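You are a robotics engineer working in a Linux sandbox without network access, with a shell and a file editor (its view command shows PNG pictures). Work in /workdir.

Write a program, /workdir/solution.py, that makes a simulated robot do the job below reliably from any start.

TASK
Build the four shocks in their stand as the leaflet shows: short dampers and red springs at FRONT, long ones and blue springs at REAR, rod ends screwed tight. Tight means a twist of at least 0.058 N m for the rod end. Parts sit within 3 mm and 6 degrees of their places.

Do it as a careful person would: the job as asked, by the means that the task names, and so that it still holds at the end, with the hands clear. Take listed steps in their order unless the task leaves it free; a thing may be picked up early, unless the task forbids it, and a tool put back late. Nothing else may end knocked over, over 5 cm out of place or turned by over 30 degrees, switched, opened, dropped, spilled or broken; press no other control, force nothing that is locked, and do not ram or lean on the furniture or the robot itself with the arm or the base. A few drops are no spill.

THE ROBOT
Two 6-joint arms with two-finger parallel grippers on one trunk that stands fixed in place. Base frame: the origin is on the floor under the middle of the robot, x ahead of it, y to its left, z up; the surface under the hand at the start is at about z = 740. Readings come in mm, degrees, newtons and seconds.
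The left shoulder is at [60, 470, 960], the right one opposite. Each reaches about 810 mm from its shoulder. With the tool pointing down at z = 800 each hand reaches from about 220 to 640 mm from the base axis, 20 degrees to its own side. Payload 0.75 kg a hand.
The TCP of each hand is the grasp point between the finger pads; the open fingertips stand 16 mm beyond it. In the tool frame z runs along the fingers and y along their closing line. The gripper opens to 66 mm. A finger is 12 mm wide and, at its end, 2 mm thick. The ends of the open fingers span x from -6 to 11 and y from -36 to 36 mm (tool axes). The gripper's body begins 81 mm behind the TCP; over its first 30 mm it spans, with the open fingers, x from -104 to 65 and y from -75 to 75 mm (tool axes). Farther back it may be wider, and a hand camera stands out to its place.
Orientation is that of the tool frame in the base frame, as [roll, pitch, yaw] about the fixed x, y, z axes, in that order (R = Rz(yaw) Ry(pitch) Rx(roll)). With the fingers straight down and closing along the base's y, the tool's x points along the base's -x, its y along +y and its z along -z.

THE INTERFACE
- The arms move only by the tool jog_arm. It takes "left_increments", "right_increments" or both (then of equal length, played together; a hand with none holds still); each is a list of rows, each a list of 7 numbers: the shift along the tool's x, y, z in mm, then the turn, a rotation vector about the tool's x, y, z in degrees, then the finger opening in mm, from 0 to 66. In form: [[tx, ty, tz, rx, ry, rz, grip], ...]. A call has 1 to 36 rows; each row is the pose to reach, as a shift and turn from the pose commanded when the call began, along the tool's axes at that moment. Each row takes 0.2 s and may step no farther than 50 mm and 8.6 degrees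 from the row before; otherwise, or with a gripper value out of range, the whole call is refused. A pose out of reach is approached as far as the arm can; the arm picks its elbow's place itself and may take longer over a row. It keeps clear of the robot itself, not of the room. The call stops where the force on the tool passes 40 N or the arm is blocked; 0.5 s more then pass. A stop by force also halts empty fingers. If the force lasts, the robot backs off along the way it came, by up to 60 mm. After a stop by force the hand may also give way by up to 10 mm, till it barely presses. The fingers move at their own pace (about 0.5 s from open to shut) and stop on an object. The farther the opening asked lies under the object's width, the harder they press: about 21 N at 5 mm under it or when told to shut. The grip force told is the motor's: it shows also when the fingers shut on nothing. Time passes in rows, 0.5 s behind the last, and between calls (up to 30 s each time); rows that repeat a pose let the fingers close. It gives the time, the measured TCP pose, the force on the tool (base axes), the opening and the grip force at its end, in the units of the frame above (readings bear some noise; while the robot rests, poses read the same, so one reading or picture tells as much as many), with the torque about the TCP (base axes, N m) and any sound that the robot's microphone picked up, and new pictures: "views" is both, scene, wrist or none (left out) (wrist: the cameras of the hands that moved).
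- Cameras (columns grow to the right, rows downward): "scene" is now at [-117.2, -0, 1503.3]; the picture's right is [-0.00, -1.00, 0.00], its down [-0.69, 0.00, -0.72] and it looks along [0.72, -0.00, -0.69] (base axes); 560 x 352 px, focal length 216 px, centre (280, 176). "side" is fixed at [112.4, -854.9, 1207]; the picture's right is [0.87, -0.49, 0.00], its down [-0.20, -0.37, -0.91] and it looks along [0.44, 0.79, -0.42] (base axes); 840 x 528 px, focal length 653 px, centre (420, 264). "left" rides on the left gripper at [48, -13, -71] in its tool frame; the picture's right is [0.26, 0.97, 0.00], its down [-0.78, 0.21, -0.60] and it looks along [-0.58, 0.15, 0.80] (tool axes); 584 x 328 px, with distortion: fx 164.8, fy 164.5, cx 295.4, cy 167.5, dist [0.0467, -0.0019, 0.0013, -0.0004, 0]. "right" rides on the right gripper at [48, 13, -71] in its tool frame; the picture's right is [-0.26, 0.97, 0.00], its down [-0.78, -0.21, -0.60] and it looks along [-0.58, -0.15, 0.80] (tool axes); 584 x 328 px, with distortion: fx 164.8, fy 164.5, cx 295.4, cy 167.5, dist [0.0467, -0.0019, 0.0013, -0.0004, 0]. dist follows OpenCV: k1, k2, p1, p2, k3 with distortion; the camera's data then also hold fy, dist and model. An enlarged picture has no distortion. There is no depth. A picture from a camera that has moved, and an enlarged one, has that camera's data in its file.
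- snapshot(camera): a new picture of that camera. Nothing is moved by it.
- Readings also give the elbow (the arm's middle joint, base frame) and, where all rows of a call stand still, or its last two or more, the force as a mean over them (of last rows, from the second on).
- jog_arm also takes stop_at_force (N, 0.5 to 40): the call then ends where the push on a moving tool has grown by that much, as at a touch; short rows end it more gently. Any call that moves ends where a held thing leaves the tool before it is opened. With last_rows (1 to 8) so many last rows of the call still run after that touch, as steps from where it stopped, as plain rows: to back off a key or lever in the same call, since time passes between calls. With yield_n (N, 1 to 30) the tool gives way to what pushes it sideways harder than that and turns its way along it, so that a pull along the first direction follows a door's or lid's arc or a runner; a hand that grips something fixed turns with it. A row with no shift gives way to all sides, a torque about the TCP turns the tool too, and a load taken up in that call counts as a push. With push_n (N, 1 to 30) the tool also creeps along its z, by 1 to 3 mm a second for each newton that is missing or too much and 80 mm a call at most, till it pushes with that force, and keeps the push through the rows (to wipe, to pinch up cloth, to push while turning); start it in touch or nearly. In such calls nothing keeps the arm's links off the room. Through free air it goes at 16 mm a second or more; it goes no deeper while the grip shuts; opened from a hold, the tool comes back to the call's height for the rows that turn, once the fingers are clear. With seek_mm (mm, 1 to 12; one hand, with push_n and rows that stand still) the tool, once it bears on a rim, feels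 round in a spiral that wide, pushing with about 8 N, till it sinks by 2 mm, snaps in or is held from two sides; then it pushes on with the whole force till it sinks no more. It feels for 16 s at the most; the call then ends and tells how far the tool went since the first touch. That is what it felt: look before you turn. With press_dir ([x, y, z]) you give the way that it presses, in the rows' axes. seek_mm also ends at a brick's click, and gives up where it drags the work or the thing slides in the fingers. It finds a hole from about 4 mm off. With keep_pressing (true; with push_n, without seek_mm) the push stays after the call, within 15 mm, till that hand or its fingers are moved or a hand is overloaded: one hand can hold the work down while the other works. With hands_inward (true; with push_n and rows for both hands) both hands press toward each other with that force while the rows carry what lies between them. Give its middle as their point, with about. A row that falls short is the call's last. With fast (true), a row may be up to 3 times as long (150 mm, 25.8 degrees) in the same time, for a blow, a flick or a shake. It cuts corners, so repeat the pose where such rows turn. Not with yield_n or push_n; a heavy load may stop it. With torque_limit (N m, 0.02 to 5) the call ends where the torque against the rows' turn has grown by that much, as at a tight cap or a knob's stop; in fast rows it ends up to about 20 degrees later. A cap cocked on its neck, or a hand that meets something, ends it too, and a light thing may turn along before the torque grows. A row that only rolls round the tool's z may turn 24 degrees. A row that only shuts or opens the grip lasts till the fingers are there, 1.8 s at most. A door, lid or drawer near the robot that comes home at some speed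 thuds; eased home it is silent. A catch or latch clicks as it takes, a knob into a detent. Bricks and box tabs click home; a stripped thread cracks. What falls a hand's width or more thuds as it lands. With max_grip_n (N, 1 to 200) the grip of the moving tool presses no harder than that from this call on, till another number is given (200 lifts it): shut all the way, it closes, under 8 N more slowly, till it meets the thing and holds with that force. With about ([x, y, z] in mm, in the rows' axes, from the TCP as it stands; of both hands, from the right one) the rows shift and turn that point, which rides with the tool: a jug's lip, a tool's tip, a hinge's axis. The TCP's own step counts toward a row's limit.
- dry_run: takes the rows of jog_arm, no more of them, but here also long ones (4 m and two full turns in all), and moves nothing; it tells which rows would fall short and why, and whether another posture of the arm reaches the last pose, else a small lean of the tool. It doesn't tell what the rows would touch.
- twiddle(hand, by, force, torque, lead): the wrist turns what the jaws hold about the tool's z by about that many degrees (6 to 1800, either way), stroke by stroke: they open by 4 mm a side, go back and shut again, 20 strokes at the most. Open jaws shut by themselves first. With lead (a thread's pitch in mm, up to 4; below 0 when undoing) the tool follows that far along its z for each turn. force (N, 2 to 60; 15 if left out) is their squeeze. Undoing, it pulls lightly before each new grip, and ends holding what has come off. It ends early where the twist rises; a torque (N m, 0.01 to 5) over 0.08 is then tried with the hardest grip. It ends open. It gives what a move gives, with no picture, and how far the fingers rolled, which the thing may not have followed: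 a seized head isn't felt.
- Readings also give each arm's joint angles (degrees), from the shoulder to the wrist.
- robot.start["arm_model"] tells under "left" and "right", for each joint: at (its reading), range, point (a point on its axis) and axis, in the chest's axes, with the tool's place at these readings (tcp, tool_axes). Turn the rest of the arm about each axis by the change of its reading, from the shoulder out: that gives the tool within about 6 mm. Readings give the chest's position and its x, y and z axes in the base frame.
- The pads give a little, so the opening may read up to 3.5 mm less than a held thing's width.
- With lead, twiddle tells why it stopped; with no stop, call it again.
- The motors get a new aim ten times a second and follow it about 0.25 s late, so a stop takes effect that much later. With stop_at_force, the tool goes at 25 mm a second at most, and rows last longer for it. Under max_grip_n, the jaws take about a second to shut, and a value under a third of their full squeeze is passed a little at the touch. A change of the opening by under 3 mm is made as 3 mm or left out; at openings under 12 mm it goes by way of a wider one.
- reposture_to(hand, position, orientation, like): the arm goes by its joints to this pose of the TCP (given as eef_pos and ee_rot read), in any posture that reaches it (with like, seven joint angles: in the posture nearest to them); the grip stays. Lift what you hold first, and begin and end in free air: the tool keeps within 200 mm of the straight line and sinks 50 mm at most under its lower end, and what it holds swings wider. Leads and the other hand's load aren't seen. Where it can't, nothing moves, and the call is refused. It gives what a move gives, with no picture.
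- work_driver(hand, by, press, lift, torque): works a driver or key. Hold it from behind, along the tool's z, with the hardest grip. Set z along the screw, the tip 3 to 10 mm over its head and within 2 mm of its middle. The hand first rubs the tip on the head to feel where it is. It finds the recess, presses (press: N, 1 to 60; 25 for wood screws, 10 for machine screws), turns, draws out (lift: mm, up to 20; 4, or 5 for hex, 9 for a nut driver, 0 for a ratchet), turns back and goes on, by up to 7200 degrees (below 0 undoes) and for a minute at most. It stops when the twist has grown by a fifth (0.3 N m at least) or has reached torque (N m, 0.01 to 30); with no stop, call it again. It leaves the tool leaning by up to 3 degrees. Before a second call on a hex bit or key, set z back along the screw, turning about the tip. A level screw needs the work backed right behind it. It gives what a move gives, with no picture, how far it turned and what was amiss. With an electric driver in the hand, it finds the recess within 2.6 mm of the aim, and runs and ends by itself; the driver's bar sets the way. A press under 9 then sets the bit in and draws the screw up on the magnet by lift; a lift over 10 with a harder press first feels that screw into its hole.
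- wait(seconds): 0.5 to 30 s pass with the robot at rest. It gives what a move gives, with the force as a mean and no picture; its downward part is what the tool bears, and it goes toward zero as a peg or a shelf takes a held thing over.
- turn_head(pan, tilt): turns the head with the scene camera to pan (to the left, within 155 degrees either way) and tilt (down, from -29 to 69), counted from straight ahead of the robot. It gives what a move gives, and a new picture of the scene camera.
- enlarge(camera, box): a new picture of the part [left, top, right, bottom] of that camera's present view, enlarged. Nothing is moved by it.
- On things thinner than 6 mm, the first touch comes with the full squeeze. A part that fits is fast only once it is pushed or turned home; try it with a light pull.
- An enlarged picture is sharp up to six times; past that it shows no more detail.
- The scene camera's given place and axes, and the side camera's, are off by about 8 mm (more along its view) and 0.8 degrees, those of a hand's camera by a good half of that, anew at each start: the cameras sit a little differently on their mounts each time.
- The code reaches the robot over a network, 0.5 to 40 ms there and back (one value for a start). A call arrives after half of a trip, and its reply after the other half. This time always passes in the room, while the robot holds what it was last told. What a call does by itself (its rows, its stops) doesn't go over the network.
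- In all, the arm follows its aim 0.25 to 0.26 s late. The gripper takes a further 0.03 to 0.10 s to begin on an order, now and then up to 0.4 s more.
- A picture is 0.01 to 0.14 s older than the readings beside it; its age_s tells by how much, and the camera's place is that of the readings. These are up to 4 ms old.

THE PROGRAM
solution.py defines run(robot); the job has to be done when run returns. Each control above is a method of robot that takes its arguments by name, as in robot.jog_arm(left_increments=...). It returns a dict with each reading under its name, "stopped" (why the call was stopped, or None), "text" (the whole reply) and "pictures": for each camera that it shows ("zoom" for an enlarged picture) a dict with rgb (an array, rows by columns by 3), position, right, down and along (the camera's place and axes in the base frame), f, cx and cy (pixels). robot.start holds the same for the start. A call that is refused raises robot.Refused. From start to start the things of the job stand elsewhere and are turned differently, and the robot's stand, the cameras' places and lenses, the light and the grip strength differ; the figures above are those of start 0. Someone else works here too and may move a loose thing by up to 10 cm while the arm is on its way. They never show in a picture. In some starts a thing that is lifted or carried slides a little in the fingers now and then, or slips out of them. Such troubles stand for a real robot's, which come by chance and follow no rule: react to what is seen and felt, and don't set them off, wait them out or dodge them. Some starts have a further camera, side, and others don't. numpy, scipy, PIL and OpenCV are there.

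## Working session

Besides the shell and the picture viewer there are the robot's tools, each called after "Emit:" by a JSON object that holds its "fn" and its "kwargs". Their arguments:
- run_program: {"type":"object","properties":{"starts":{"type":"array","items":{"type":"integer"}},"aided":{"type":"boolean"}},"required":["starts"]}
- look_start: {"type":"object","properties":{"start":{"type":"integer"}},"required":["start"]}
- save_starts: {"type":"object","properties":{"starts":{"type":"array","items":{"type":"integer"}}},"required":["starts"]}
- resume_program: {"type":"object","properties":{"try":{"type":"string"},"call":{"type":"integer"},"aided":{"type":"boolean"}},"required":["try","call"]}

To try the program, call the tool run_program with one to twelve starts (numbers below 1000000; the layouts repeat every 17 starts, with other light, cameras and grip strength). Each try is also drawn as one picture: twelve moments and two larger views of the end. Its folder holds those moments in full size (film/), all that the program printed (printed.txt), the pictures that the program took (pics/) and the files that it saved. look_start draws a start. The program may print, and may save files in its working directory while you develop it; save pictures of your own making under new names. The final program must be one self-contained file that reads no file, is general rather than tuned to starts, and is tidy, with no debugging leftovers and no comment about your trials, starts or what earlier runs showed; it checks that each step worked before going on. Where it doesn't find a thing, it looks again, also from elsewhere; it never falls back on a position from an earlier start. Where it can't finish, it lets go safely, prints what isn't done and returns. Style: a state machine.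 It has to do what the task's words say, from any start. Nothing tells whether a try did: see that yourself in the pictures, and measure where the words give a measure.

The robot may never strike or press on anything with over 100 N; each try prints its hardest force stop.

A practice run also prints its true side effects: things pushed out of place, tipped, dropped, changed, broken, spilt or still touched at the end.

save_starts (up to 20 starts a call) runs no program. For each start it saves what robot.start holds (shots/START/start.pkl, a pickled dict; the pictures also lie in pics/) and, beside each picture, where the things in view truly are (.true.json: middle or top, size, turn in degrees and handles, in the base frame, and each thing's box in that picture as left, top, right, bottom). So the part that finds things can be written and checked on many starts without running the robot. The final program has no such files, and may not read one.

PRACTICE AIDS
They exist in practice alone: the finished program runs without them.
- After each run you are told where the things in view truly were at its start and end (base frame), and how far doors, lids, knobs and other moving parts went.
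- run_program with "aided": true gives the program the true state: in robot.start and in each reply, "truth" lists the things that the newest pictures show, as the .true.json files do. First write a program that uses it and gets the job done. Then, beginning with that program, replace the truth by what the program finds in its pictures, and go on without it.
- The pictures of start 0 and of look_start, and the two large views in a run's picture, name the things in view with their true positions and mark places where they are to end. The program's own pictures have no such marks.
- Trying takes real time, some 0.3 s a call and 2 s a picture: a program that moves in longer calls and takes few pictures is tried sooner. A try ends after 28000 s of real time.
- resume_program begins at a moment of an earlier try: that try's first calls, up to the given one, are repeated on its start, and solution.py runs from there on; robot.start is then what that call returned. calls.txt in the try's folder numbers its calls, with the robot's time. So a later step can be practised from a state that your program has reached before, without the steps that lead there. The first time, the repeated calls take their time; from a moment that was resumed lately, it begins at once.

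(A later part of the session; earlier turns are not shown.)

Emit:
{"fn": "run_program", "kwargs": {"starts": [87,89,90,91,92,93,95,96]}}

```text
start 87: the program ran to its end; ended at 3892 s after 4122 calls; force stops 0; side effects: none; picture: runs/061_start87/film.png
truly, at the start (base frame, mm): short damper middle [579.0, 208.0, 801.0], turned -92.0 degrees; red spring middle [384.0, 177.0, 769.0], turned -61.0 degrees; spring cup middle [573.0, 73.0, 747.0], turned 161.0 degrees; short damper middle [567.0, 303.0, 801.0], turned -85.0 degrees; red spring middle [529.0, 420.0, 769.0], turned 0.0 degrees; spring cup middle [566.0, -348.0, 747.0], turned 82.0 degrees; long damper middle [573.0, 255.0, 809.0], turned -78.0 degrees; blue spring middle [450.0, 200.0, 777.0], turned 44.0 degrees; spring cup middle [317.0, -309.0, 747.0], turned 107.0 degrees; long damper middle [585.0, 160.0, 809.0], turned -71.0 degrees; blue spring middle [351.0, 361.0, 777.0], turned 151.0 degrees; spring cup middle [449.0, -130.0, 747.0], turned -70.0 degrees; rod end middle [632.0, -136.0, 759.0], turned -139.0 degrees; rod end middle [627.0, -195.0, 766.0], turned -96.0 degrees; rod end middle [624.0, -236.0, 766.0], turned -86.0 degrees; rod end middle [619.0, -311.0, 747.0], turned 170.0 degrees
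truly, at the end (base frame, mm): short damper middle [505.0, 134.0, 805.0], turned -90.0 degrees; red spring middle [505.0, 79.0, 814.0], turned -130.0 degrees; spring cup middle [505.0, 22.0, 862.0], turned 57.0 degrees; short damper middle [505.0, 78.0, 805.0], turned -92.0 degrees; red spring middle [505.0, 135.0, 814.0], turned -4.0 degrees; spring cup middle [505.0, -34.0, 862.0], turned 75.0 degrees; long damper middle [505.0, -34.0, 813.0], turned -93.0 degrees; blue spring middle [505.0, 22.0, 822.0], turned -3.0 degrees; spring cup middle [505.0, 134.0, 846.0], turned -154.0 degrees; long damper middle [505.0, 22.0, 813.0], turned -94.0 degrees; blue spring middle [505.0, -34.0, 822.0], turned 14.0 degrees; spring cup middle [505.0, 78.0, 846.0], turned -41.0 degrees; rod end middle [505.0, 22.0, 881.0], turned 33.0 degrees; rod end middle [505.0, -34.0, 881.0], turned -56.0 degrees; rod end middle [505.0, 134.0, 865.0], turned -144.0 degrees; rod end middle [505.0, 78.0, 865.0], turned 116.0 degrees
hops 41 calls 4122 2509 s cpu 331 mem 477 ['carry the left arm was held up: stopped in row 7 (left hand): the held thing left ', 'pick the rod end is not where it was', 'pick the rod end is not where it was', 'pick the rod end is not where it was', 'pick the rod end is not where it was', 'pick the rod end is not where it was'] ['STOPPED 1311 stopped in row 7 (left hand): the held thing left the tool; the commanded pose is now the measure'] []

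start 89: the program ran to its end; ended at 2979 s after 2272 calls; force stops 0; side effects: none; picture: runs/061_start89/film.png
truly, at the start (base frame, mm): short damper middle [558.0, 305.0, 801.0], turned -107.0 degrees; red spring middle [455.0, 241.0, 769.0], turned -96.0 degrees; spring cup middle [752.0, -324.0, 747.0], turned -158.0 degrees; short damper middle [571.0, 400.0, 801.0], turned -100.0 degrees; red spring middle [446.0, 366.0, 769.0], turned -53.0 degrees; spring cup middle [408.0, -44.0, 747.0], turned 144.0 degrees; long damper middle [564.0, 353.0, 809.0], turned -93.0 degrees; blue spring middle [376.0, 173.0, 777.0], turned 156.0 degrees; spring cup middle [561.0, 25.0, 747.0], turned -175.0 degrees; long damper middle [551.0, 258.0, 809.0], turned -86.0 degrees; blue spring middle [437.0, 304.0, 777.0], turned 113.0 degrees; spring cup middle [582.0, -346.0, 747.0], turned -107.0 degrees; rod end middle [577.0, -62.0, 745.0], turned 161.0 degrees; rod end middle [576.0, -85.0, 745.0], turned -108.0 degrees; rod end middle [509.0, -242.0, 766.0], turned -52.0 degrees; rod end middle [530.0, -278.0, 766.0], turned -42.0 degrees
truly, at the end (base frame, mm): short damper middle [505.0, 134.0, 805.0], turned -94.0 degrees; red spring middle [505.0, 133.0, 814.0], turned -94.0 degrees; spring cup middle [505.0, 21.0, 862.0], turned -157.0 degrees; short damper middle [505.0, 78.0, 805.0], turned -93.0 degrees; red spring middle [505.0, 78.0, 814.0], turned 21.0 degrees; spring cup middle [505.0, 78.0, 846.0], turned 168.0 degrees; long damper middle [505.0, 22.0, 813.0], turned -91.0 degrees; blue spring middle [505.0, 22.0, 822.0], turned 53.0 degrees; spring cup middle [505.0, 134.0, 846.0], turned 143.0 degrees; long damper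 middle [505.0, -34.0, 813.0], turned -94.0 degrees; blue spring middle [505.0, -34.0, 822.0], turned 0.0 degrees; spring cup middle [505.0, -34.0, 862.0], turned -62.0 degrees; rod end middle [505.0, 134.0, 865.0], turned -154.0 degrees; rod end middle [505.0, 22.0, 881.0], turned 45.0 degrees; rod end middle [505.0, 78.0, 865.0], turned 29.0 degrees; rod end middle [505.0, -34.0, 881.0], turned -71.0 degrees
hops 26 calls 2272 1667 s cpu 131 mem 312 ['pick the rod end is not where it was'] [] []

start 90: the program ran to its end; ended at 2673 s after 1981 calls; force stops 0; side effects: none; picture: runs/061_start90/film.png
truly, at the start (base frame, mm): short damper middle [585.0, 357.0, 801.0], turned -91.0 degrees; red spring middle [439.0, 236.0, 769.0], turned 78.0 degrees; spring cup middle [498.0, -60.0, 747.0], turned 93.0 degrees; short damper middle [572.0, 452.0, 801.0], turned -84.0 degrees; red spring middle [377.0, 372.0, 769.0], turned -39.0 degrees; spring cup middle [476.0, -146.0, 747.0], turned 128.0 degrees; long damper middle [578.0, 405.0, 809.0], turned -77.0 degrees; blue spring middle [391.0, 185.0, 777.0], turned 170.0 degrees; spring cup middle [326.0, 25.0, 747.0], turned 74.0 degrees; long damper middle [591.0, 310.0, 809.0], turned -70.0 degrees; blue spring middle [471.0, 394.0, 777.0], turned 84.0 degrees; spring cup middle [409.0, 54.0, 747.0], turned 172.0 degrees; rod end middle [586.0, -134.0, 766.0], turned -98.0 degrees; rod end middle [589.0, -176.0, 766.0], turned -88.0 degrees; rod end middle [592.0, -218.0, 766.0], turned -78.0 degrees; rod end middle [595.0, -260.0, 766.0], turned -68.0 degrees
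truly, at the end (base frame, mm): short damper middle [505.0, 184.0, 805.0], turned -94.0 degrees; red spring middle [505.0, 185.0, 814.0], turned 170.0 degrees; spring cup middle [505.0, 16.0, 862.0], turned 45.0 degrees; short damper middle [505.0, 128.0, 805.0], turned -94.0 degrees; red spring middle [505.0, 128.0, 814.0], turned 122.0 degrees; spring cup middle [505.0, 184.0, 846.0], turned -71.0 degrees; long damper middle [505.0, 16.0, 813.0], turned -94.0 degrees; blue spring middle [506.0, 72.0, 822.0], turned -177.0 degrees; spring cup middle [505.0, 127.0, 846.0], turned 117.0 degrees; long damper middle [505.0, 72.0, 813.0], turned -90.0 degrees; blue spring middle [505.0, 16.0, 822.0], turned -164.0 degrees; spring cup middle [505.0, 72.0, 862.0], turned 154.0 degrees; rod end middle [505.0, 16.0, 881.0], turned -93.0 degrees; rod end middle [505.0, 184.0, 865.0], turned 33.0 degrees; rod end middle [505.0, 128.0, 865.0], turned 27.0 degrees; rod end middle [505.0, 72.0, 881.0], turned 40.0 degrees
hops 23 calls 1981 1421 s cpu 75 mem 313 ['screw the rod end is not between the fingers'] [] []

start 91: the program ran to its end; ended at 3174 s after 2333 calls; force stops 0; side effects: none; picture: runs/061_start91/film.png
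truly, at the start (base frame, mm): short damper middle [586.0, 290.0, 801.0], turned -98.0 degrees; red spring middle [507.0, 216.0, 769.0], turned -60.0 degrees; spring cup middle [445.0, 44.0, 747.0], turned -109.0 degrees; short damper middle [585.0, 386.0, 801.0], turned -91.0 degrees; red spring middle [505.0, 410.0, 769.0], turned 6.0 degrees; spring cup middle [571.0, -100.0, 747.0], turned 92.0 degrees; long damper middle [586.0, 338.0, 809.0], turned -84.0 degrees; blue spring middle [566.0, 143.0, 777.0], turned 73.0 degrees; spring cup middle [502.0, -365.0, 747.0], turned -138.0 degrees; long damper middle [586.0, 242.0, 809.0], turned -77.0 degrees; blue spring middle [556.0, 187.0, 777.0], turned 96.0 degrees; spring cup middle [561.0, -222.0, 747.0], turned 30.0 degrees; rod end middle [575.0, -165.0, 745.0], turned -156.0 degrees; rod end middle [712.0, -203.0, 759.0], turned -8.0 degrees; rod end middle [692.0, -248.0, 766.0], turned -120.0 degrees; rod end middle [574.0, -355.0, 745.0], turned 47.0 degrees
truly, at the end (base frame, mm): short damper middle [505.0, 84.0, 805.0], turned -93.0 degrees; red spring middle [505.0, 84.0, 814.0], turned -72.0 degrees; spring cup middle [505.0, -28.0, 862.0], turned -80.0 degrees; short damper middle [505.0, 28.0, 805.0], turned -94.0 degrees; red spring middle [505.0, 28.0, 814.0], turned 147.0 degrees; spring cup middle [505.0, 84.0, 846.0], turned 18.0 degrees; long damper middle [505.0, -28.0, 813.0], turned -89.0 degrees; blue spring middle [505.0, -27.0, 822.0], turned 130.0 degrees; spring cup middle [505.0, 27.0, 846.0], turned -5.0 degrees; long damper middle [505.0, -84.0, 813.0], turned -94.0 degrees; blue spring middle [504.0, -84.0, 822.0], turned 162.0 degrees; spring cup middle [505.0, -84.0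, 862.0], turned 54.0 degrees; rod end middle [505.0, 84.0, 865.0], turned -158.0 degrees; rod end middle [505.0, 28.0, 865.0], turned 22.0 degrees; rod end middle [505.0, -84.0, 881.0], turned 122.0 degrees; rod end middle [505.0, -28.0, 881.0], turned 55.0 degrees
hops 29 calls 2333 1748 s cpu 146 mem 312 ['pick the rod end is not where it was', 'screw the rod end is not between the fingers'] [] []

start 92: the program ran to its end; ended at 2830 s after 2127 calls; force stops 0; side effects: none; picture: runs/061_start92/film.png
truly, at the start (base frame, mm): short damper middle [598.0, 239.0, 801.0], turned -91.0 degrees; red spring middle [522.0, 267.0, 769.0], turned -67.0 degrees; spring cup middle [329.0, -97.0, 747.0], turned -126.0 degrees; short damper middle [584.0, 334.0, 801.0], turned -84.0 degrees; red spring middle [409.0, 357.0, 769.0], turned -47.0 degrees; spring cup middle [610.0, 57.0, 747.0], turned 163.0 degrees; long damper middle [591.0, 287.0, 809.0], turned -77.0 degrees; blue spring middle [387.0, 135.0, 777.0], turned 64.0 degrees; spring cup middle [596.0, -66.0, 747.0], turned 43.0 degrees; long damper middle [605.0, 192.0, 809.0], turned -70.0 degrees; blue spring middle [357.0, 257.0, 777.0], turned 121.0 degrees; spring cup middle [444.0, -12.0, 747.0], turned 38.0 degrees; rod end middle [642.0, -85.0, 747.0], turned -50.0 degrees; rod end middle [578.0, -235.0, 759.0], turned 104.0 degrees; rod end middle [542.0, -266.0, 759.0], turned -98.0 degrees; rod end middle [526.0, -294.0, 766.0], turned -99.0 degrees
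truly, at the end (base frame, mm): short damper middle [505.0, 134.0, 805.0], turned -94.0 degrees; red spring middle [505.0, 134.0, 814.0], turned -63.0 degrees; spring cup middle [505.0, 79.0, 846.0], turned -60.0 degrees; short damper middle [505.0, 78.0, 805.0], turned -90.0 degrees; red spring middle [505.0, 79.0, 814.0], turned -63.0 degrees; spring cup middle [505.0, 134.0, 846.0], turned -154.0 degrees; long damper middle [505.0, -34.0, 813.0], turned -94.0 degrees; blue spring middle [505.0, -34.0, 822.0], turned 55.0 degrees; spring cup middle [505.0, 22.0, 862.0], turned 53.0 degrees; long damper middle [505.0, 22.0, 813.0], turned -90.0 degrees; blue spring middle [505.0, 22.0, 822.0], turned -7.0 degrees; spring cup middle [505.0, -34.0, 862.0], turned 24.0 degrees; rod end middle [505.0, 22.0, 881.0], turned 42.0 degrees; rod end middle [505.0, 134.0, 865.0], turned -150.0 degrees; rod end middle [505.0, 78.0, 865.0], turned -129.0 degrees; rod end middle [505.0, -34.0, 881.0], turned -71.0 degrees
hops 23 calls 2127 1578 s cpu 134 mem 314 [] [] []

start 93: the program ran to its end; ended at 2946 s after 2148 calls; force stops 0; side effects: none; picture: runs/061_start93/film.png
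truly, at the start (base frame, mm): short damper middle [575.0, 283.0, 801.0], turned -110.0 degrees; red spring middle [498.0, 290.0, 769.0], turned -73.0 degrees; spring cup middle [291.0, -203.0, 747.0], turned -137.0 degrees; short damper middle [594.0, 377.0, 801.0], turned -103.0 degrees; red spring middle [438.0, 369.0, 769.0], turned -56.0 degrees; spring cup middle [536.0, -354.0, 747.0], turned -136.0 degrees; long damper middle [584.0, 330.0, 809.0], turned -96.0 degrees; blue spring middle [385.0, 242.0, 777.0], turned 131.0 degrees; spring cup middle [476.0, -359.0, 747.0], turned 169.0 degrees; long damper middle [566.0, 236.0, 809.0], turned -89.0 degrees; blue spring middle [454.0, 240.0, 777.0], turned 118.0 degrees; spring cup middle [575.0, 25.0, 747.0], turned 7.0 degrees; rod end middle [567.0, -134.0, 766.0], turned -140.0 degrees; rod end middle [542.0, -167.0, 766.0], turned -130.0 degrees; rod end middle [516.0, -200.0, 766.0], turned -120.0 degrees; rod end middle [608.0, -350.0, 745.0], turned -116.0 degrees
truly, at the end (base frame, mm): short damper middle [505.0, 78.0, 805.0], turned -90.0 degrees; red spring middle [505.0, 133.0, 814.0], turned -55.0 degrees; spring cup middle [505.0, 78.0, 846.0], turned -150.0 degrees; short damper middle [505.0, 134.0, 805.0], turned -94.0 degrees; red spring middle [505.0, 79.0, 814.0], turned 30.0 degrees; spring cup middle [505.0, -34.0, 862.0], turned -125.0 degrees; long damper middle [505.0, 22.0, 813.0], turned -94.0 degrees; blue spring middle [505.0, -35.0, 822.0], turned -63.0 degrees; spring cup middle [505.0, 134.0, 846.0], turned -116.0 degrees; long damper middle [505.0, -34.0, 813.0], turned -94.0 degrees; blue spring middle [505.0, 22.0, 822.0], turned 116.0 degrees; spring cup middle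 [505.0, 22.0, 862.0], turned -70.0 degrees; rod end middle [505.0, 134.0, 865.0], turned -139.0 degrees; rod end middle [505.0, 78.0, 865.0], turned -122.0 degrees; rod end middle [505.0, -34.0, 881.0], turned -63.0 degrees; rod end middle [505.0, 22.0, 881.0], turned -170.0 degrees
hops 24 calls 2148 1573 s cpu 114 mem 312 [] [] []

start 95: the program ran to its end; ended at 2981 s after 2376 calls; force stops 0; side effects: none; picture: runs/061_start95/film.png
truly, at the start (base frame, mm): short damper middle [594.0, 217.0, 801.0], turned -91.0 degrees; red spring middle [412.0, 276.0, 769.0], turned -96.0 degrees; spring cup middle [394.0, -22.0, 747.0], turned 95.0 degrees; short damper middle [581.0, 312.0, 801.0], turned -84.0 degrees; red spring middle [416.0, 445.0, 769.0], turned -14.0 degrees; spring cup middle [308.0, -237.0, 747.0], turned -71.0 degrees; long damper middle [588.0, 265.0, 809.0], turned -77.0 degrees; blue spring middle [426.0, 213.0, 777.0], turned 160.0 degrees; spring cup middle [303.0, 37.0, 747.0], turned -56.0 degrees; long damper middle [601.0, 170.0, 809.0], turned -70.0 degrees; blue spring middle [546.0, 392.0, 777.0], turned 151.0 degrees; spring cup middle [739.0, -298.0, 747.0], turned -151.0 degrees; rod end middle [458.0, -152.0, 766.0], turned -91.0 degrees; rod end middle [460.0, -203.0, 759.0], turned 90.0 degrees; rod end middle [474.0, -235.0, 766.0], turned -71.0 degrees; rod end middle [580.0, -326.0, 745.0], turned 44.0 degrees
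truly, at the end (base frame, mm): short damper middle [505.0, 78.0, 805.0], turned -93.0 degrees; red spring middle [505.0, 78.0, 814.0], turned -57.0 degrees; spring cup middle [505.0, 78.0, 846.0], turned -179.0 degrees; short damper middle [505.0, 134.0, 805.0], turned -93.0 degrees; red spring middle [505.0, 134.0, 814.0], turned -65.0 degrees; spring cup middle [505.0, 22.0, 862.0], turned 158.0 degrees; long damper middle [505.0, -34.0, 813.0], turned -94.0 degrees; blue spring middle [505.0, -34.0, 822.0], turned -73.0 degrees; spring cup middle [505.0, -34.0, 862.0], turned -72.0 degrees; long damper middle [505.0, 22.0, 813.0], turned -94.0 degrees; blue spring middle [505.0, 22.0, 822.0], turned 100.0 degrees; spring cup middle [505.0, 134.0, 846.0], turned -104.0 degrees; rod end middle [505.0, -34.0, 881.0], turned -76.0 degrees; rod end middle [505.0, 22.0, 881.0], turned -175.0 degrees; rod end middle [505.0, 78.0, 865.0], turned -63.0 degrees; rod end middle [505.0, 134.0, 865.0], turned -153.0 degrees
hops 25 calls 2376 1669 s cpu 131 mem 314 ['carry the right arm was held up: stopped in row 15 (right hand): the held thing le'] ['STOPPED 1980 stopped in row 15 (right hand): the held thing left the tool; the commanded pose is now the measu', "SOUND 1980 heard: thud, thud ['travel', 'swing', 'glide', 'send']"] []

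start 96: the program ran to its end; ended at 3080 s after 2380 calls; force stops 0; side effects: none; picture: runs/061_start96/film.png
truly, at the start (base frame, mm): short damper middle [614.0, 229.0, 801.0], turned -116.0 degrees; red spring middle [397.0, 123.0, 769.0], turned -67.0 degrees; spring cup middle [607.0, -5.0, 747.0], turned 79.0 degrees; short damper middle [642.0, 321.0, 801.0], turned -109.0 degrees; red spring middle [456.0, 287.0, 769.0], turned -18.0 degrees; spring cup middle [552.0, -263.0, 747.0], turned 71.0 degrees; long damper middle [628.0, 275.0, 809.0], turned -102.0 degrees; blue spring middle [362.0, 68.0, 777.0], turned 1.0 degrees; spring cup middle [581.0, -151.0, 747.0], turned -105.0 degrees; long damper middle [599.0, 183.0, 809.0], turned -95.0 degrees; blue spring middle [432.0, 200.0, 777.0], turned 113.0 degrees; spring cup middle [355.0, -157.0, 747.0], turned -175.0 degrees; rod end middle [561.0, -217.0, 745.0], turned 158.0 degrees; rod end middle [459.0, -273.0, 766.0], turned -81.0 degrees; rod end middle [467.0, -314.0, 766.0], turned -71.0 degrees; rod end middle [475.0, -355.0, 766.0], turned -61.0 degrees
truly, at the end (base frame, mm): short damper middle [505.0, -22.0, 805.0], turned -90.0 degrees; red spring middle [505.0, 33.0, 814.0], turned -44.0 degrees; spring cup middle [505.0, 36.0, 846.0], turned 75.0 degrees; short damper middle [505.0, 34.0, 805.0], turned -90.0 degrees; red spring middle [505.0, -23.0, 814.0], turned 109.0 degrees; spring cup middle [505.0, -134.0, 862.0], turned 86.0 degrees; long damper middle [505.0, -78.0, 813.0], turned -93.0 degrees; blue spring middle [504.0, -78.0, 822.0], turned -39.0 degrees; spring cup middle [505.0, -23.0, 846.0], turned 168.0 degrees; long damper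 middle [505.0, -134.0, 813.0], turned -93.0 degrees; blue spring middle [505.0, -134.0, 822.0], turned 61.0 degrees; spring cup middle [505.0, -78.0, 862.0], turned 112.0 degrees; rod end middle [505.0, -22.0, 865.0], turned -53.0 degrees; rod end middle [505.0, -134.0, 881.0], turned -63.0 degrees; rod end middle [505.0, 34.0, 866.0], turned -138.0 degrees; rod end middle [505.0, -78.0, 881.0], turned 120.0 degrees
hops 25 calls 2380 1693 s cpu 128 mem 313 ['place the rod end does not go home'] [] []
```

```bash
cd /workdir; for r in runs/061_*; do echo "== $r $(cat $r/printed.txt | grep -i 'not done')"; grep -h '^screwed\|^seated\|^cupoff\|^wedged' $r/notes.txt | cut -c1-60 | awk '/^screwed/{printf "\n"}{printf "%s; ",$0}'; echo; done; python3 exp/c3.py 061
```

```text
== runs/061_start87 

screwed 24 2 -11.3 ; seated 0.96 0.95 (0.1,-0.1,-0.2) 0.53; cupoff 0.93 0.27; 
screwed 24 2 -27.6 ; seated 0.94 0.95 (-0.1,-0.1,-0.3) 0.22; cupoff 0.88 0.37; 
screwed 24 2 -12.1 ; seated 0.91 0.90 (-0.0,-0.5,-0.3) 0.38; cupoff 0.90 0.43; 
screwed 24 2 -1.5 ; seated 0.97 0.91 (-0.0,-0.4,-0.1) 1.3; cupoff 0.88 0.28; 
== runs/061_start89 

screwed 24 2 -26.7 ; seated 0.98 0.91 (0.1,-0.1,-0.4) 0.76; cupoff 0.88 0.70; 
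screwed 24 2 -16.4 ; seated 1.00 0.94 (-0.4,-0.6,0.1) 0.83; cupoff 0.87 0.52; 
screwed 24 2 -28.0 ; seated 0.95 0.90 (-0.1,-0.6,-0.0) 0.72; cupoff 0.92 0.14; wedged 13.8; wedged 13.8; 
screwed 24 2 -5.5 ; seated 0.97 0.89 (-0.0,-0.2,-0.2) 1.3; cupoff 0.84 0.71; 
== runs/061_start90 

screwed 24 2 -48.3 ; seated 0.96 0.86 (-0.2,0.3,0.1) 0.86; cupoff 0.91 0.12; 
screwed 24 2 -8.8 ; seated 1.0 0.91 (0.0,-0.5,-0.2) 0.43; cupoff 0.89 0.19; 
screwed 24 2 -27.8 ; seated 0.93 0.91 (0.0,-0.4,-0.2) 0.50; cupoff 0.92 0.50; seated 1.0 0.99 (-0.1,0.0,-0.4) 0.27; cupoff 0.91 0.16; 
screwed 1 2 -628.6 ; seated 0.95 0.99 (-0.0,-0.4,-0.3) 0.52; cupoff 0.92 0.10; 
== runs/061_start91 

screwed 24 2 -25.0 ; seated 0.95 0.92 (-0.1,-0.3,0.2) 0.66; cupoff 0.92 0.37; 
screwed 24 2 -5.8 ; seated 1.0 1.0 (0.2,0.0,-0.4) 0.03; cupoff 0.91 0.42; wedged 14.0; seated 0.51 0.41 (5.8,7.4,5.6) 3.2; seated 0.49 0.41 (6.1,7.6,5.5) 2.3; seated 0.99 0.95 (10.8,11.2,0.9) 6.6; cupoff 0.87 0.48; 
screwed 2 2 -12.7 ; seated 0.98 0.84 (0.2,0.5,0.1) 1.0; cupoff 0.90 0.13; 
screwed 24 2 -17.1 ; seated 0.90 0.83 (-0.1,-0.5,0.2) 0.66; cupoff 0.87 0.56; 
== runs/061_start92 

screwed 24 2 -27.9 ; seated 1.00 1.0 (0.2,-0.1,-0.4) 0.40; cupoff 0.93 0.60; 
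screwed 24 2 -5.2 ; seated 1.0 0.87 (0.1,-0.1,0.1) 0.23; cupoff 0.92 0.49; 
screwed 24 2 -16.1 ; seated 0.95 0.86 (0.0,-0.3,-0.0) 0.50; cupoff 0.93 0.10; 
screwed 24 2 -23.8 ; seated 0.95 0.84 (0.0,-0.5,-0.0) 0.19; cupoff 0.95 0.04; 
== runs/061_start93 

screwed 24 2 -20.2 ; seated 0.99 1.0 (-0.1,-0.1,-0.3) 0.61; cupoff 0.89 0.47; 
screwed 24 2 -19.8 ; seated 0.54 0.34 (-1.5,4.4,1.8) 0.79; seated 0.96 0.81 (-0.2,-0.3,0.4) 0.27; cupoff 0.91 0.43; 
screwed 24 2 -13.0 ; seated 0.99 0.92 (0.0,-0.2,-0.1) 0.22; cupoff 0.92 0.28; 
screwed 24 2 -37.7 ; seated 0.95 0.98 (0.1,-0.2,-0.2) 0.71; cupoff 0.85 0.47; 
== runs/061_start95 

screwed 24 2 -24.8 ; seated 0.98 1.0 (0.2,-0.2,-0.4) 0.53; cupoff 0.91 0.37; 
screwed 25 2 -118.0 ; seated 1.00 0.93 (0.2,-0.4,-0.3) 0.44; cupoff 0.89 0.28; 
screwed 24 2 -28.3 ; seated 0.95 0.99 (-0.0,-0.2,-0.4) 0.20; cupoff 0.92 0.33; wedged 13.8; wedged 14.0; 
screwed 24 2 -34.3 ; seated 0.93 0.96 (0.1,-0.3,-0.3) 0.39; cupoff 0.87 0.30; 
== runs/061_start96 

screwed 24 2 -11.9 ; seated 0.96 1.0 (0.1,-0.1,-0.4) 0.16; cupoff 0.93 0.58; 
screwed 24 2 -16.9 ; seated 0.97 1.0 (0.1,0.1,-0.2) 0.49; cupoff 0.91 0.33; 
screwed 24 2 -9.8 ; seated 0.95 0.89 (0.1,-0.9,0.3) 1.3; cupoff 0.94 1.4; wedged 13.8; 
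screwed 24 2 -16.6 ; seated 0.96 0.90 (0.1,-0.2,0.2) 0.49; cupoff 0.91 0.92; 
```

View /workdir/v/a.png

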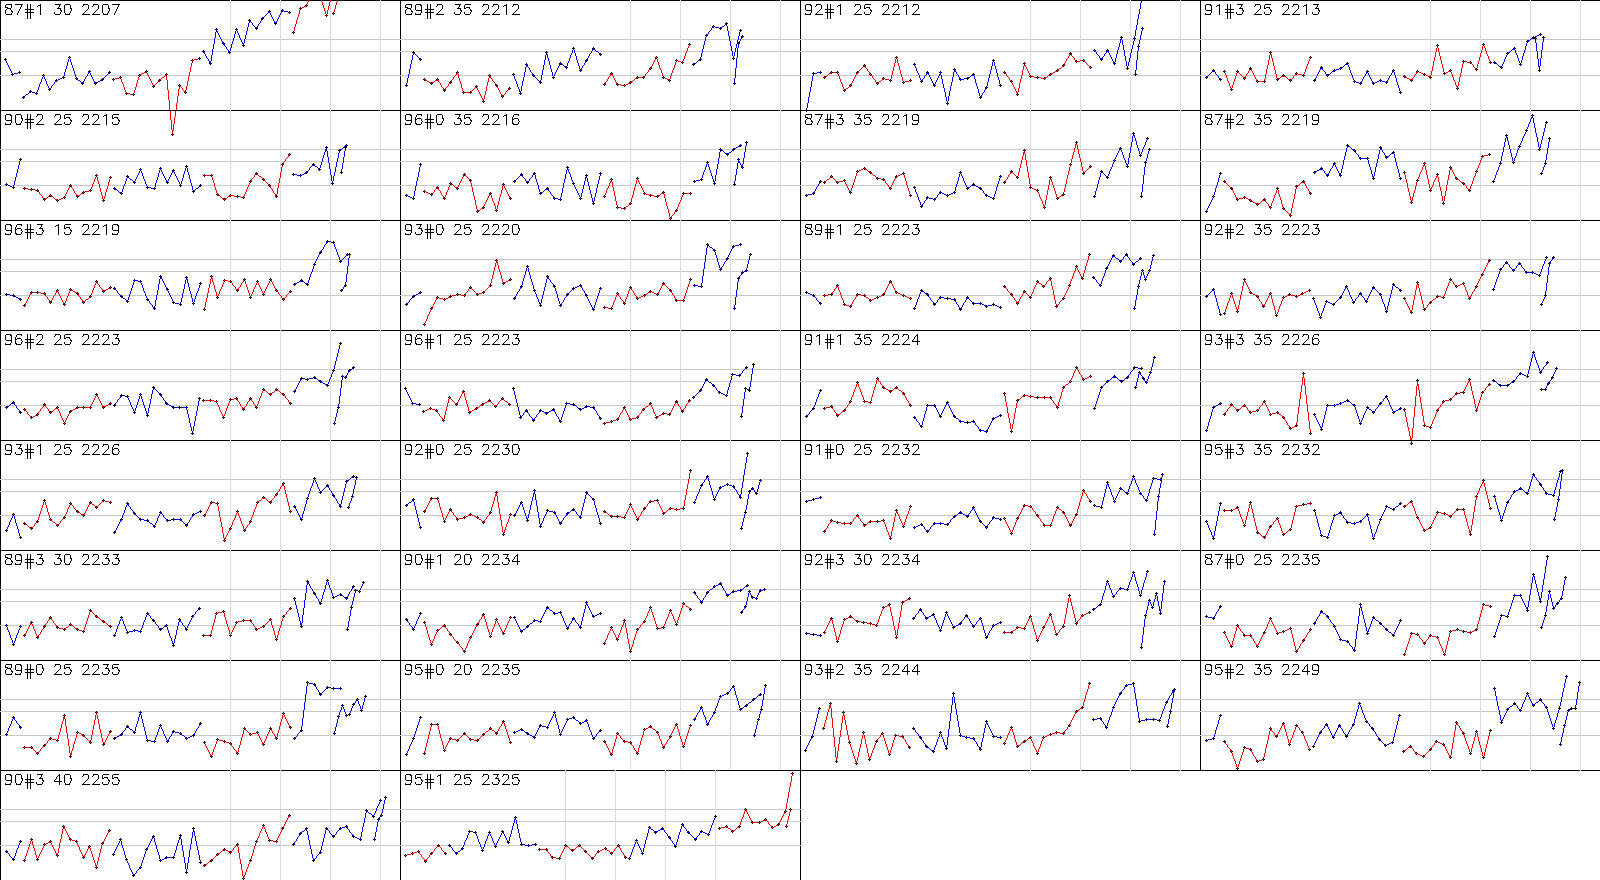

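```bash
cd /workdir; cat nt.sh; W=420 ./nt.sh 061_start87 14 42 | cut -c1-420
```

```text
#!/bin/sh
# nt.sh RUN from to
awk -v a=${2:-0} -v b=${3:-999} '/^HOP (turn )?[0-9]/{h=($2=="turn")?$3:$2} h>=a&&h<=b' runs/$1/notes.txt | grep -v "^gone \[\]\|guide\|^carried\|^watch\|^calib" | sed 's/^  parts.*//' | cut -c1-${W:-130} | awk '/^HOP/{printf "\n"} NF{printf "%s; ",$0} END{print ""}' | sed 's/-0\.0\([,)]\)/0\1/g; s/\([(,]\)0\.0\([,)]\)/\10\2/g'

HOP 14 c(317,-309) R 39/0>60/0(355,-70) c14 @903; sight 0.95 0.99 (-0.4,0.2,0.6) (0,0.0,-0.3); reach 0.51; grip 23.5; gauge 0.85 0.97 (0.3,-0.2,0) (-0.1,-0.2,0); wide 0.42; depth -0.15 14:(0.6,-0.1,1.8)(0.4,-0.4,0.1); open 47.6; check 0.97 0.94 (0.2,0.2,-0.4) (0,-0.6,0); 
HOP 15 c(355,-69) L -60/25>-15/25#0 c2 @948; sight 0.96 0.99 (-0.3,0.3,0.2) (0,0,0.1); reach 1.5; grip 23.5; gauge 0.67 0.90 (-0.5,-0.7,-0.1) (0.4,0.1,0); wide -0.43; depth 15.2 19:(0.7,-0.2,1.9)(-1.3,-0.6,-15.2); open 48.3; check 0.81 0.92 (0.5,0,-0.4) (-0.1,-0.5,0); 
HOP 16 e(627,-194) R -4/35>90/35#3 c2 @999; sight 1.0 1.0 (1.5,-1.1,-0.3) (0,0,-1.9); reach 0.81; grip 12.6; gauge 1.00 0.85 (-0.3,-0.7,0.4) (2.3,0.9,3.7); wide 0.39; depth 1.8 17:(0.5,-0.8,1.1)(2.2,1.0,-1.8); first (1.9,-0.5,-0.1) 12.6; screwed 24 2 -11.3 ;    92>0 e1.7 g7.5/7.5 t-1 | 92>0 e1.6 g12.6/12.6 t-5 | 92>0 e0.9 g7.1/7.1 t-3 | 92>0 e0.8 g12.6/12.6 t-2 | 92>0 e1.4 g7.1/7.1 t-1 | 92>0 e1.8 g12.6/12.6 t-4 | 92
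HOP 17 e(624,-236) R 11/20>120/20(355,-70) c14 @1255; sight 0.99 0.99 (0.1,-0.6,-0.4) (0,0,-8.0); reach 1.6; grip 12.6; gauge 1.0 1.0 (0.3,0.2,0.2) (0.8,0.5,-0.2); wide 1.3; depth -0.16 14:(-0.2,-0.1,2.0)(0.7,0,0.2); open 38.4; check 0.95 0.98 (-0.1,0.2,-0.4) (-0.6,-0.1,-0.7); 
HOP 18 e(354,-69) L -60/25>8/25#1 c1 @1301; sight 0.98 1.0 (0.1,-0.1,-0.4) (0,0,-0.5); reach 0.49; grip 12.6; STOPPED 1311 stopped in row 7 (left hand): the held thing left the tool; the commanded pose is now the measured one ['run', 'carry', 'travel', 'swing', 'glide', 'send']; TROUBLE carry the left arm was held up: stopped in row 7 (left hand): the held thing left the tool; the commanded pose is now the measured o
HOP 19 e_(246,-157) R 54/-40>120/55(355,-70) c15 @1418; sight 0.90 0.98 (-0.2,-0.1,-0.7) (0,0,-1.2); reach 0.78; grip 12.6; gauge 0.93 1.0 (2.4,0.2,-1.2) (2.5,-4.8,-1.4); wide 1.4; depth -0.13 14:(0.1,0.6,2.3)(0.1,0.9,0.1); open 38.4; check 0.92 1.0 (-0.5,-0.1,-0.4) (-0.8,0.6,-2.6); NEAR 73.1 ['survey', 'park_both', 'park', 'go_to']; 
HOP 20 e(354,-70) L -60/25>8/25#0 c1 @1461; sight 0.98 1.0 (0.4,-0.2,-0.5) (0,0,-1.1); reach 0.89; grip 12.6; gauge 0.89 0.94 (-1.1,-1.4,0.5) (-0.8,-2.3,-4.7); wide 1.4; depth 2.1 19:(0.2,0.3,1.7)(1.6,1.5,-2.1); first (1.0,-3.6,-0.1) 12.6; screwed 24 2 -27.6 ;    9>-82 e0.9 g6.8/6.8 t4 | 10>-82 e0.5 g12.6/12.6 t1 | 10>-82 e1.2 g6.8/6.8 t5 | 10>-82 e1.2 g12.6/12.6 t5 | 10>-82 e0.4 g7.1/7.1 t8 | 10>-82 e1.1 g12.6/12.6 
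HOP 21 e_(417,-213) R 45/55>120/-40(355,-140) c23 @1747; sight 0.92 0.77 (-1.6,-1.4,0.6) (0,0,-0.6); reach 1.3; grip 12.2; gauge 1.0 0.83 (-0.1,0.2,-1.9) (-0.2,1.8,2.3); wide -2.5; wide 1.8; depth -1.2 14:(0.2,0,2.3)(0.2,-0.5,1.2); open 38.4; check 0.94 0.71 (-0.1,-0.7,-0.1) (-0.7,2.2,-0.3); 
HOP 22 e(354,-140) L -60/35>0/35#2 c2 @1795; sight 0.98 1.0 (0.4,0.1,-0.6) (0,0,-0.4); reach 2.1; grip 12.6; gauge 0.77 0.90 (-1.0,-0.5,0.6) (0.4,-3.5,-1.0); wide -2.0; wide 1.4; depth 2.1 17:(0.4,-0.5,2.1)(2.3,1.6,-2.1); first (-1.2,-0.7,0.1) 12.2; screwed 24 2 -12.1 ;    2>-90 e1.4 g6.8/6.8 t0 | 2>-90 e1.6 g13.3/12.9 t-3 | 2>-90 e1.3 g7.1/7.1 t-1 | 2>-90 e0.9 g12.6/12.6 t2 | 2>-90 e1.1 g7.1/7.1 t-3 | 2>-89 e1.1 g12
HOP 23 e_(613,-309) RP12-3 82/25>75/25(414,-138)_ c64 @2056; sight 0.48 0.46 (-6.4,-1.7,0.4) (38.3,165.6,-0.8); TROUBLE pick the rod end is not where it was; search 10 []; 
HOP 24 e_(613,-309) RP12-3 82/25>75/25(414,-138)_ c64 @2234; sight 0.44 0.50 (-6.0,-0.8,0.4) (43.0,164.5,-1.2); TROUBLE pick the rod end is not where it was; search 10 []; 
HOP 25 e_(613,-309) RP12-3 82/25>75/25(414,-138)_ c64 @2412; sight 0.47 0.51 (-0.3,-2.5,0.7) (0,0,-10.7); TROUBLE pick the rod end is not where it was; search 6 []; 
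HOP 26 e_(613,-309) RP12+3 -98/-20>53/-20(359,-143)_ c64 @2522; sight 0.59 0.69 (-6.3,2.1,3.3) (13.1,84.0,1.0); 
HOP 27 e(616,-309) R 82/60>120/60(420,-70) c30 @2526; sight 0.59 0.42 (-3.6,11.0,-3.8) (-88.4,36.9,-21.8); TROUBLE pick the rod end is not where it was; search 10 []; 
HOP 28 e_(613,-309) RP12-3 82/50>172/50(353,-215)_ c69 @2706; sight 0.53 0.39 (-7.3,4.5,-0.5) (-53.2,87.1,-81.5); TROUBLE pick the rod end is not where it was; search 6 []; 
HOP 29 e_(613,-309) RP12-3 82/50>172/50(353,-215)_ c69 @2816; sight 0.49 0.46 (-7.0,5.9,-0.4) (-52.3,88.2,-83.0); TROUBLE pick the rod end is not where it was; search 6 []; 
HOP 30 e_(613,-309) RP12-3 82/50>172/50(354,-215)_ c69 @2926; sight 0.54 0.38 (-6.5,-3.4,0.7) (34.5,166.5,-0.6); TROUBLE pick the rod end is not where it was; search 6 []; 
HOP 31 e_(613,-309) RP12-3 82/50>172/50(353,-215)_ c69 @3036; sight 0.48 0.47 (-0.9,8.9,-0.8) (67.4,85.6,99.1); TROUBLE pick the rod end is not where it was; search 6 []; 
HOP 32 e_(613,-309) RP12-3 82/50>172/50(353,-215)_ c69 @3146; sight 0.47 0.47 (0.4,-1.6,-0.3) (86.2,-27.5,-4.5); TROUBLE pick the rod end is not where it was; search 6 []; 
HOP 33 e_(613,-309) RP12-3 82/50>172/50(354,-215)_ c69 @3256; sight 0.49 0.85 (0.1,-0.5,0.2) (0,0,-4.0); TROUBLE pick the rod end is not where it was; search 6 []; 
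HOP 34 e_(613,-309) RP12+3 -98/-40>68/-40(360,-212)_ c71 @3366; sight 0.51 0.43 (-8.0,2.0,3.4) (-44.8,79.0,62.6); TROUBLE pick the rod end is not where it was; search 10 []; 
HOP 35 e_(613,-309) RP12+3 -98/-40>15/-40(356,-215)_ c71 @3544; sight 0.56 0.45 (-8.0,2.6,3.5) (-46.7,78.4,64.9); TROUBLE pick the rod end is not where it was; search 6 []; 
HOP 36 e_(613,-309) RP12+3 -98/-40>68/-40(360,-212)_ c71 @3654; sight 0.52 0.70 (-6.9,-1.1,3.2) (16.3,83.4,-2.9); 
HOP 37 e(616,-312) R 77/60>120/60(420,-70) c36 @3658; sight 0.46 0.84 (7.0,1.1,-2.9) (-16.7,-83.4,2.5); TROUBLE pick the rod end is not where it was; search 6 []; 
HOP 38 e_(613,-309) RP12-3 82/20>68/20(414,-137)_ c76 @3770; sight 0.50 0.53 (-0.3,-2.6,0.6) (0,0,-11.0); reach 0.68; grip 24.5; wide 0.10; laid -0.03; open 45.9; search 2 []; 
HOP 39 e_(415,-135) R -21/50>-15/-35(355,-70) c23 @3832; sight 0.74 0.87 (0.9,-0.4,-0.2) (0,0.0,1.6); reach 0.64; grip 7.1; gauge 1.0 1.0 (0.2,-0.9,0) (-1.0,0.3,-0.5); wide -1.1; depth -0.12 27:(-0.6,-0.5,0.9)(-0.4,0.2,0.1); open 38.1; check 0.99 0.99 (-0.6,-0.3,-0.4) (-0.6,0.4,-1.5); 
HOP 40 e(354,-70) L -105/30>-23/30#1 c5 @3875; sight 0.96 1.0 (0.3,0.1,-0.2) (0,0,2.9); reach 0.85; grip 12.6; gauge 1.0 0.99 (-2.0,0,-0.1) (-0.6,-0.9,-4.1); wide -0.52; depth 1.9 17:(0.2,-0.6,1.1)(2.2,-0.5,-1.9); first (-0.3,-2.3,0.3) 12.6; screwed 24 2 -1.5 ;    -20>-112 e1.3 g6.8/6.8 t8 | -20>-112 e1.3 g12.6/12.6 t5 | -20>-112 e0.6 g7.1/7.1 t1 | -20>-112 e1.3 g12.6/12.6 t5 | -20>-112 e1.1 g7.1/7.1 t7 | -20>-112 e0
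```

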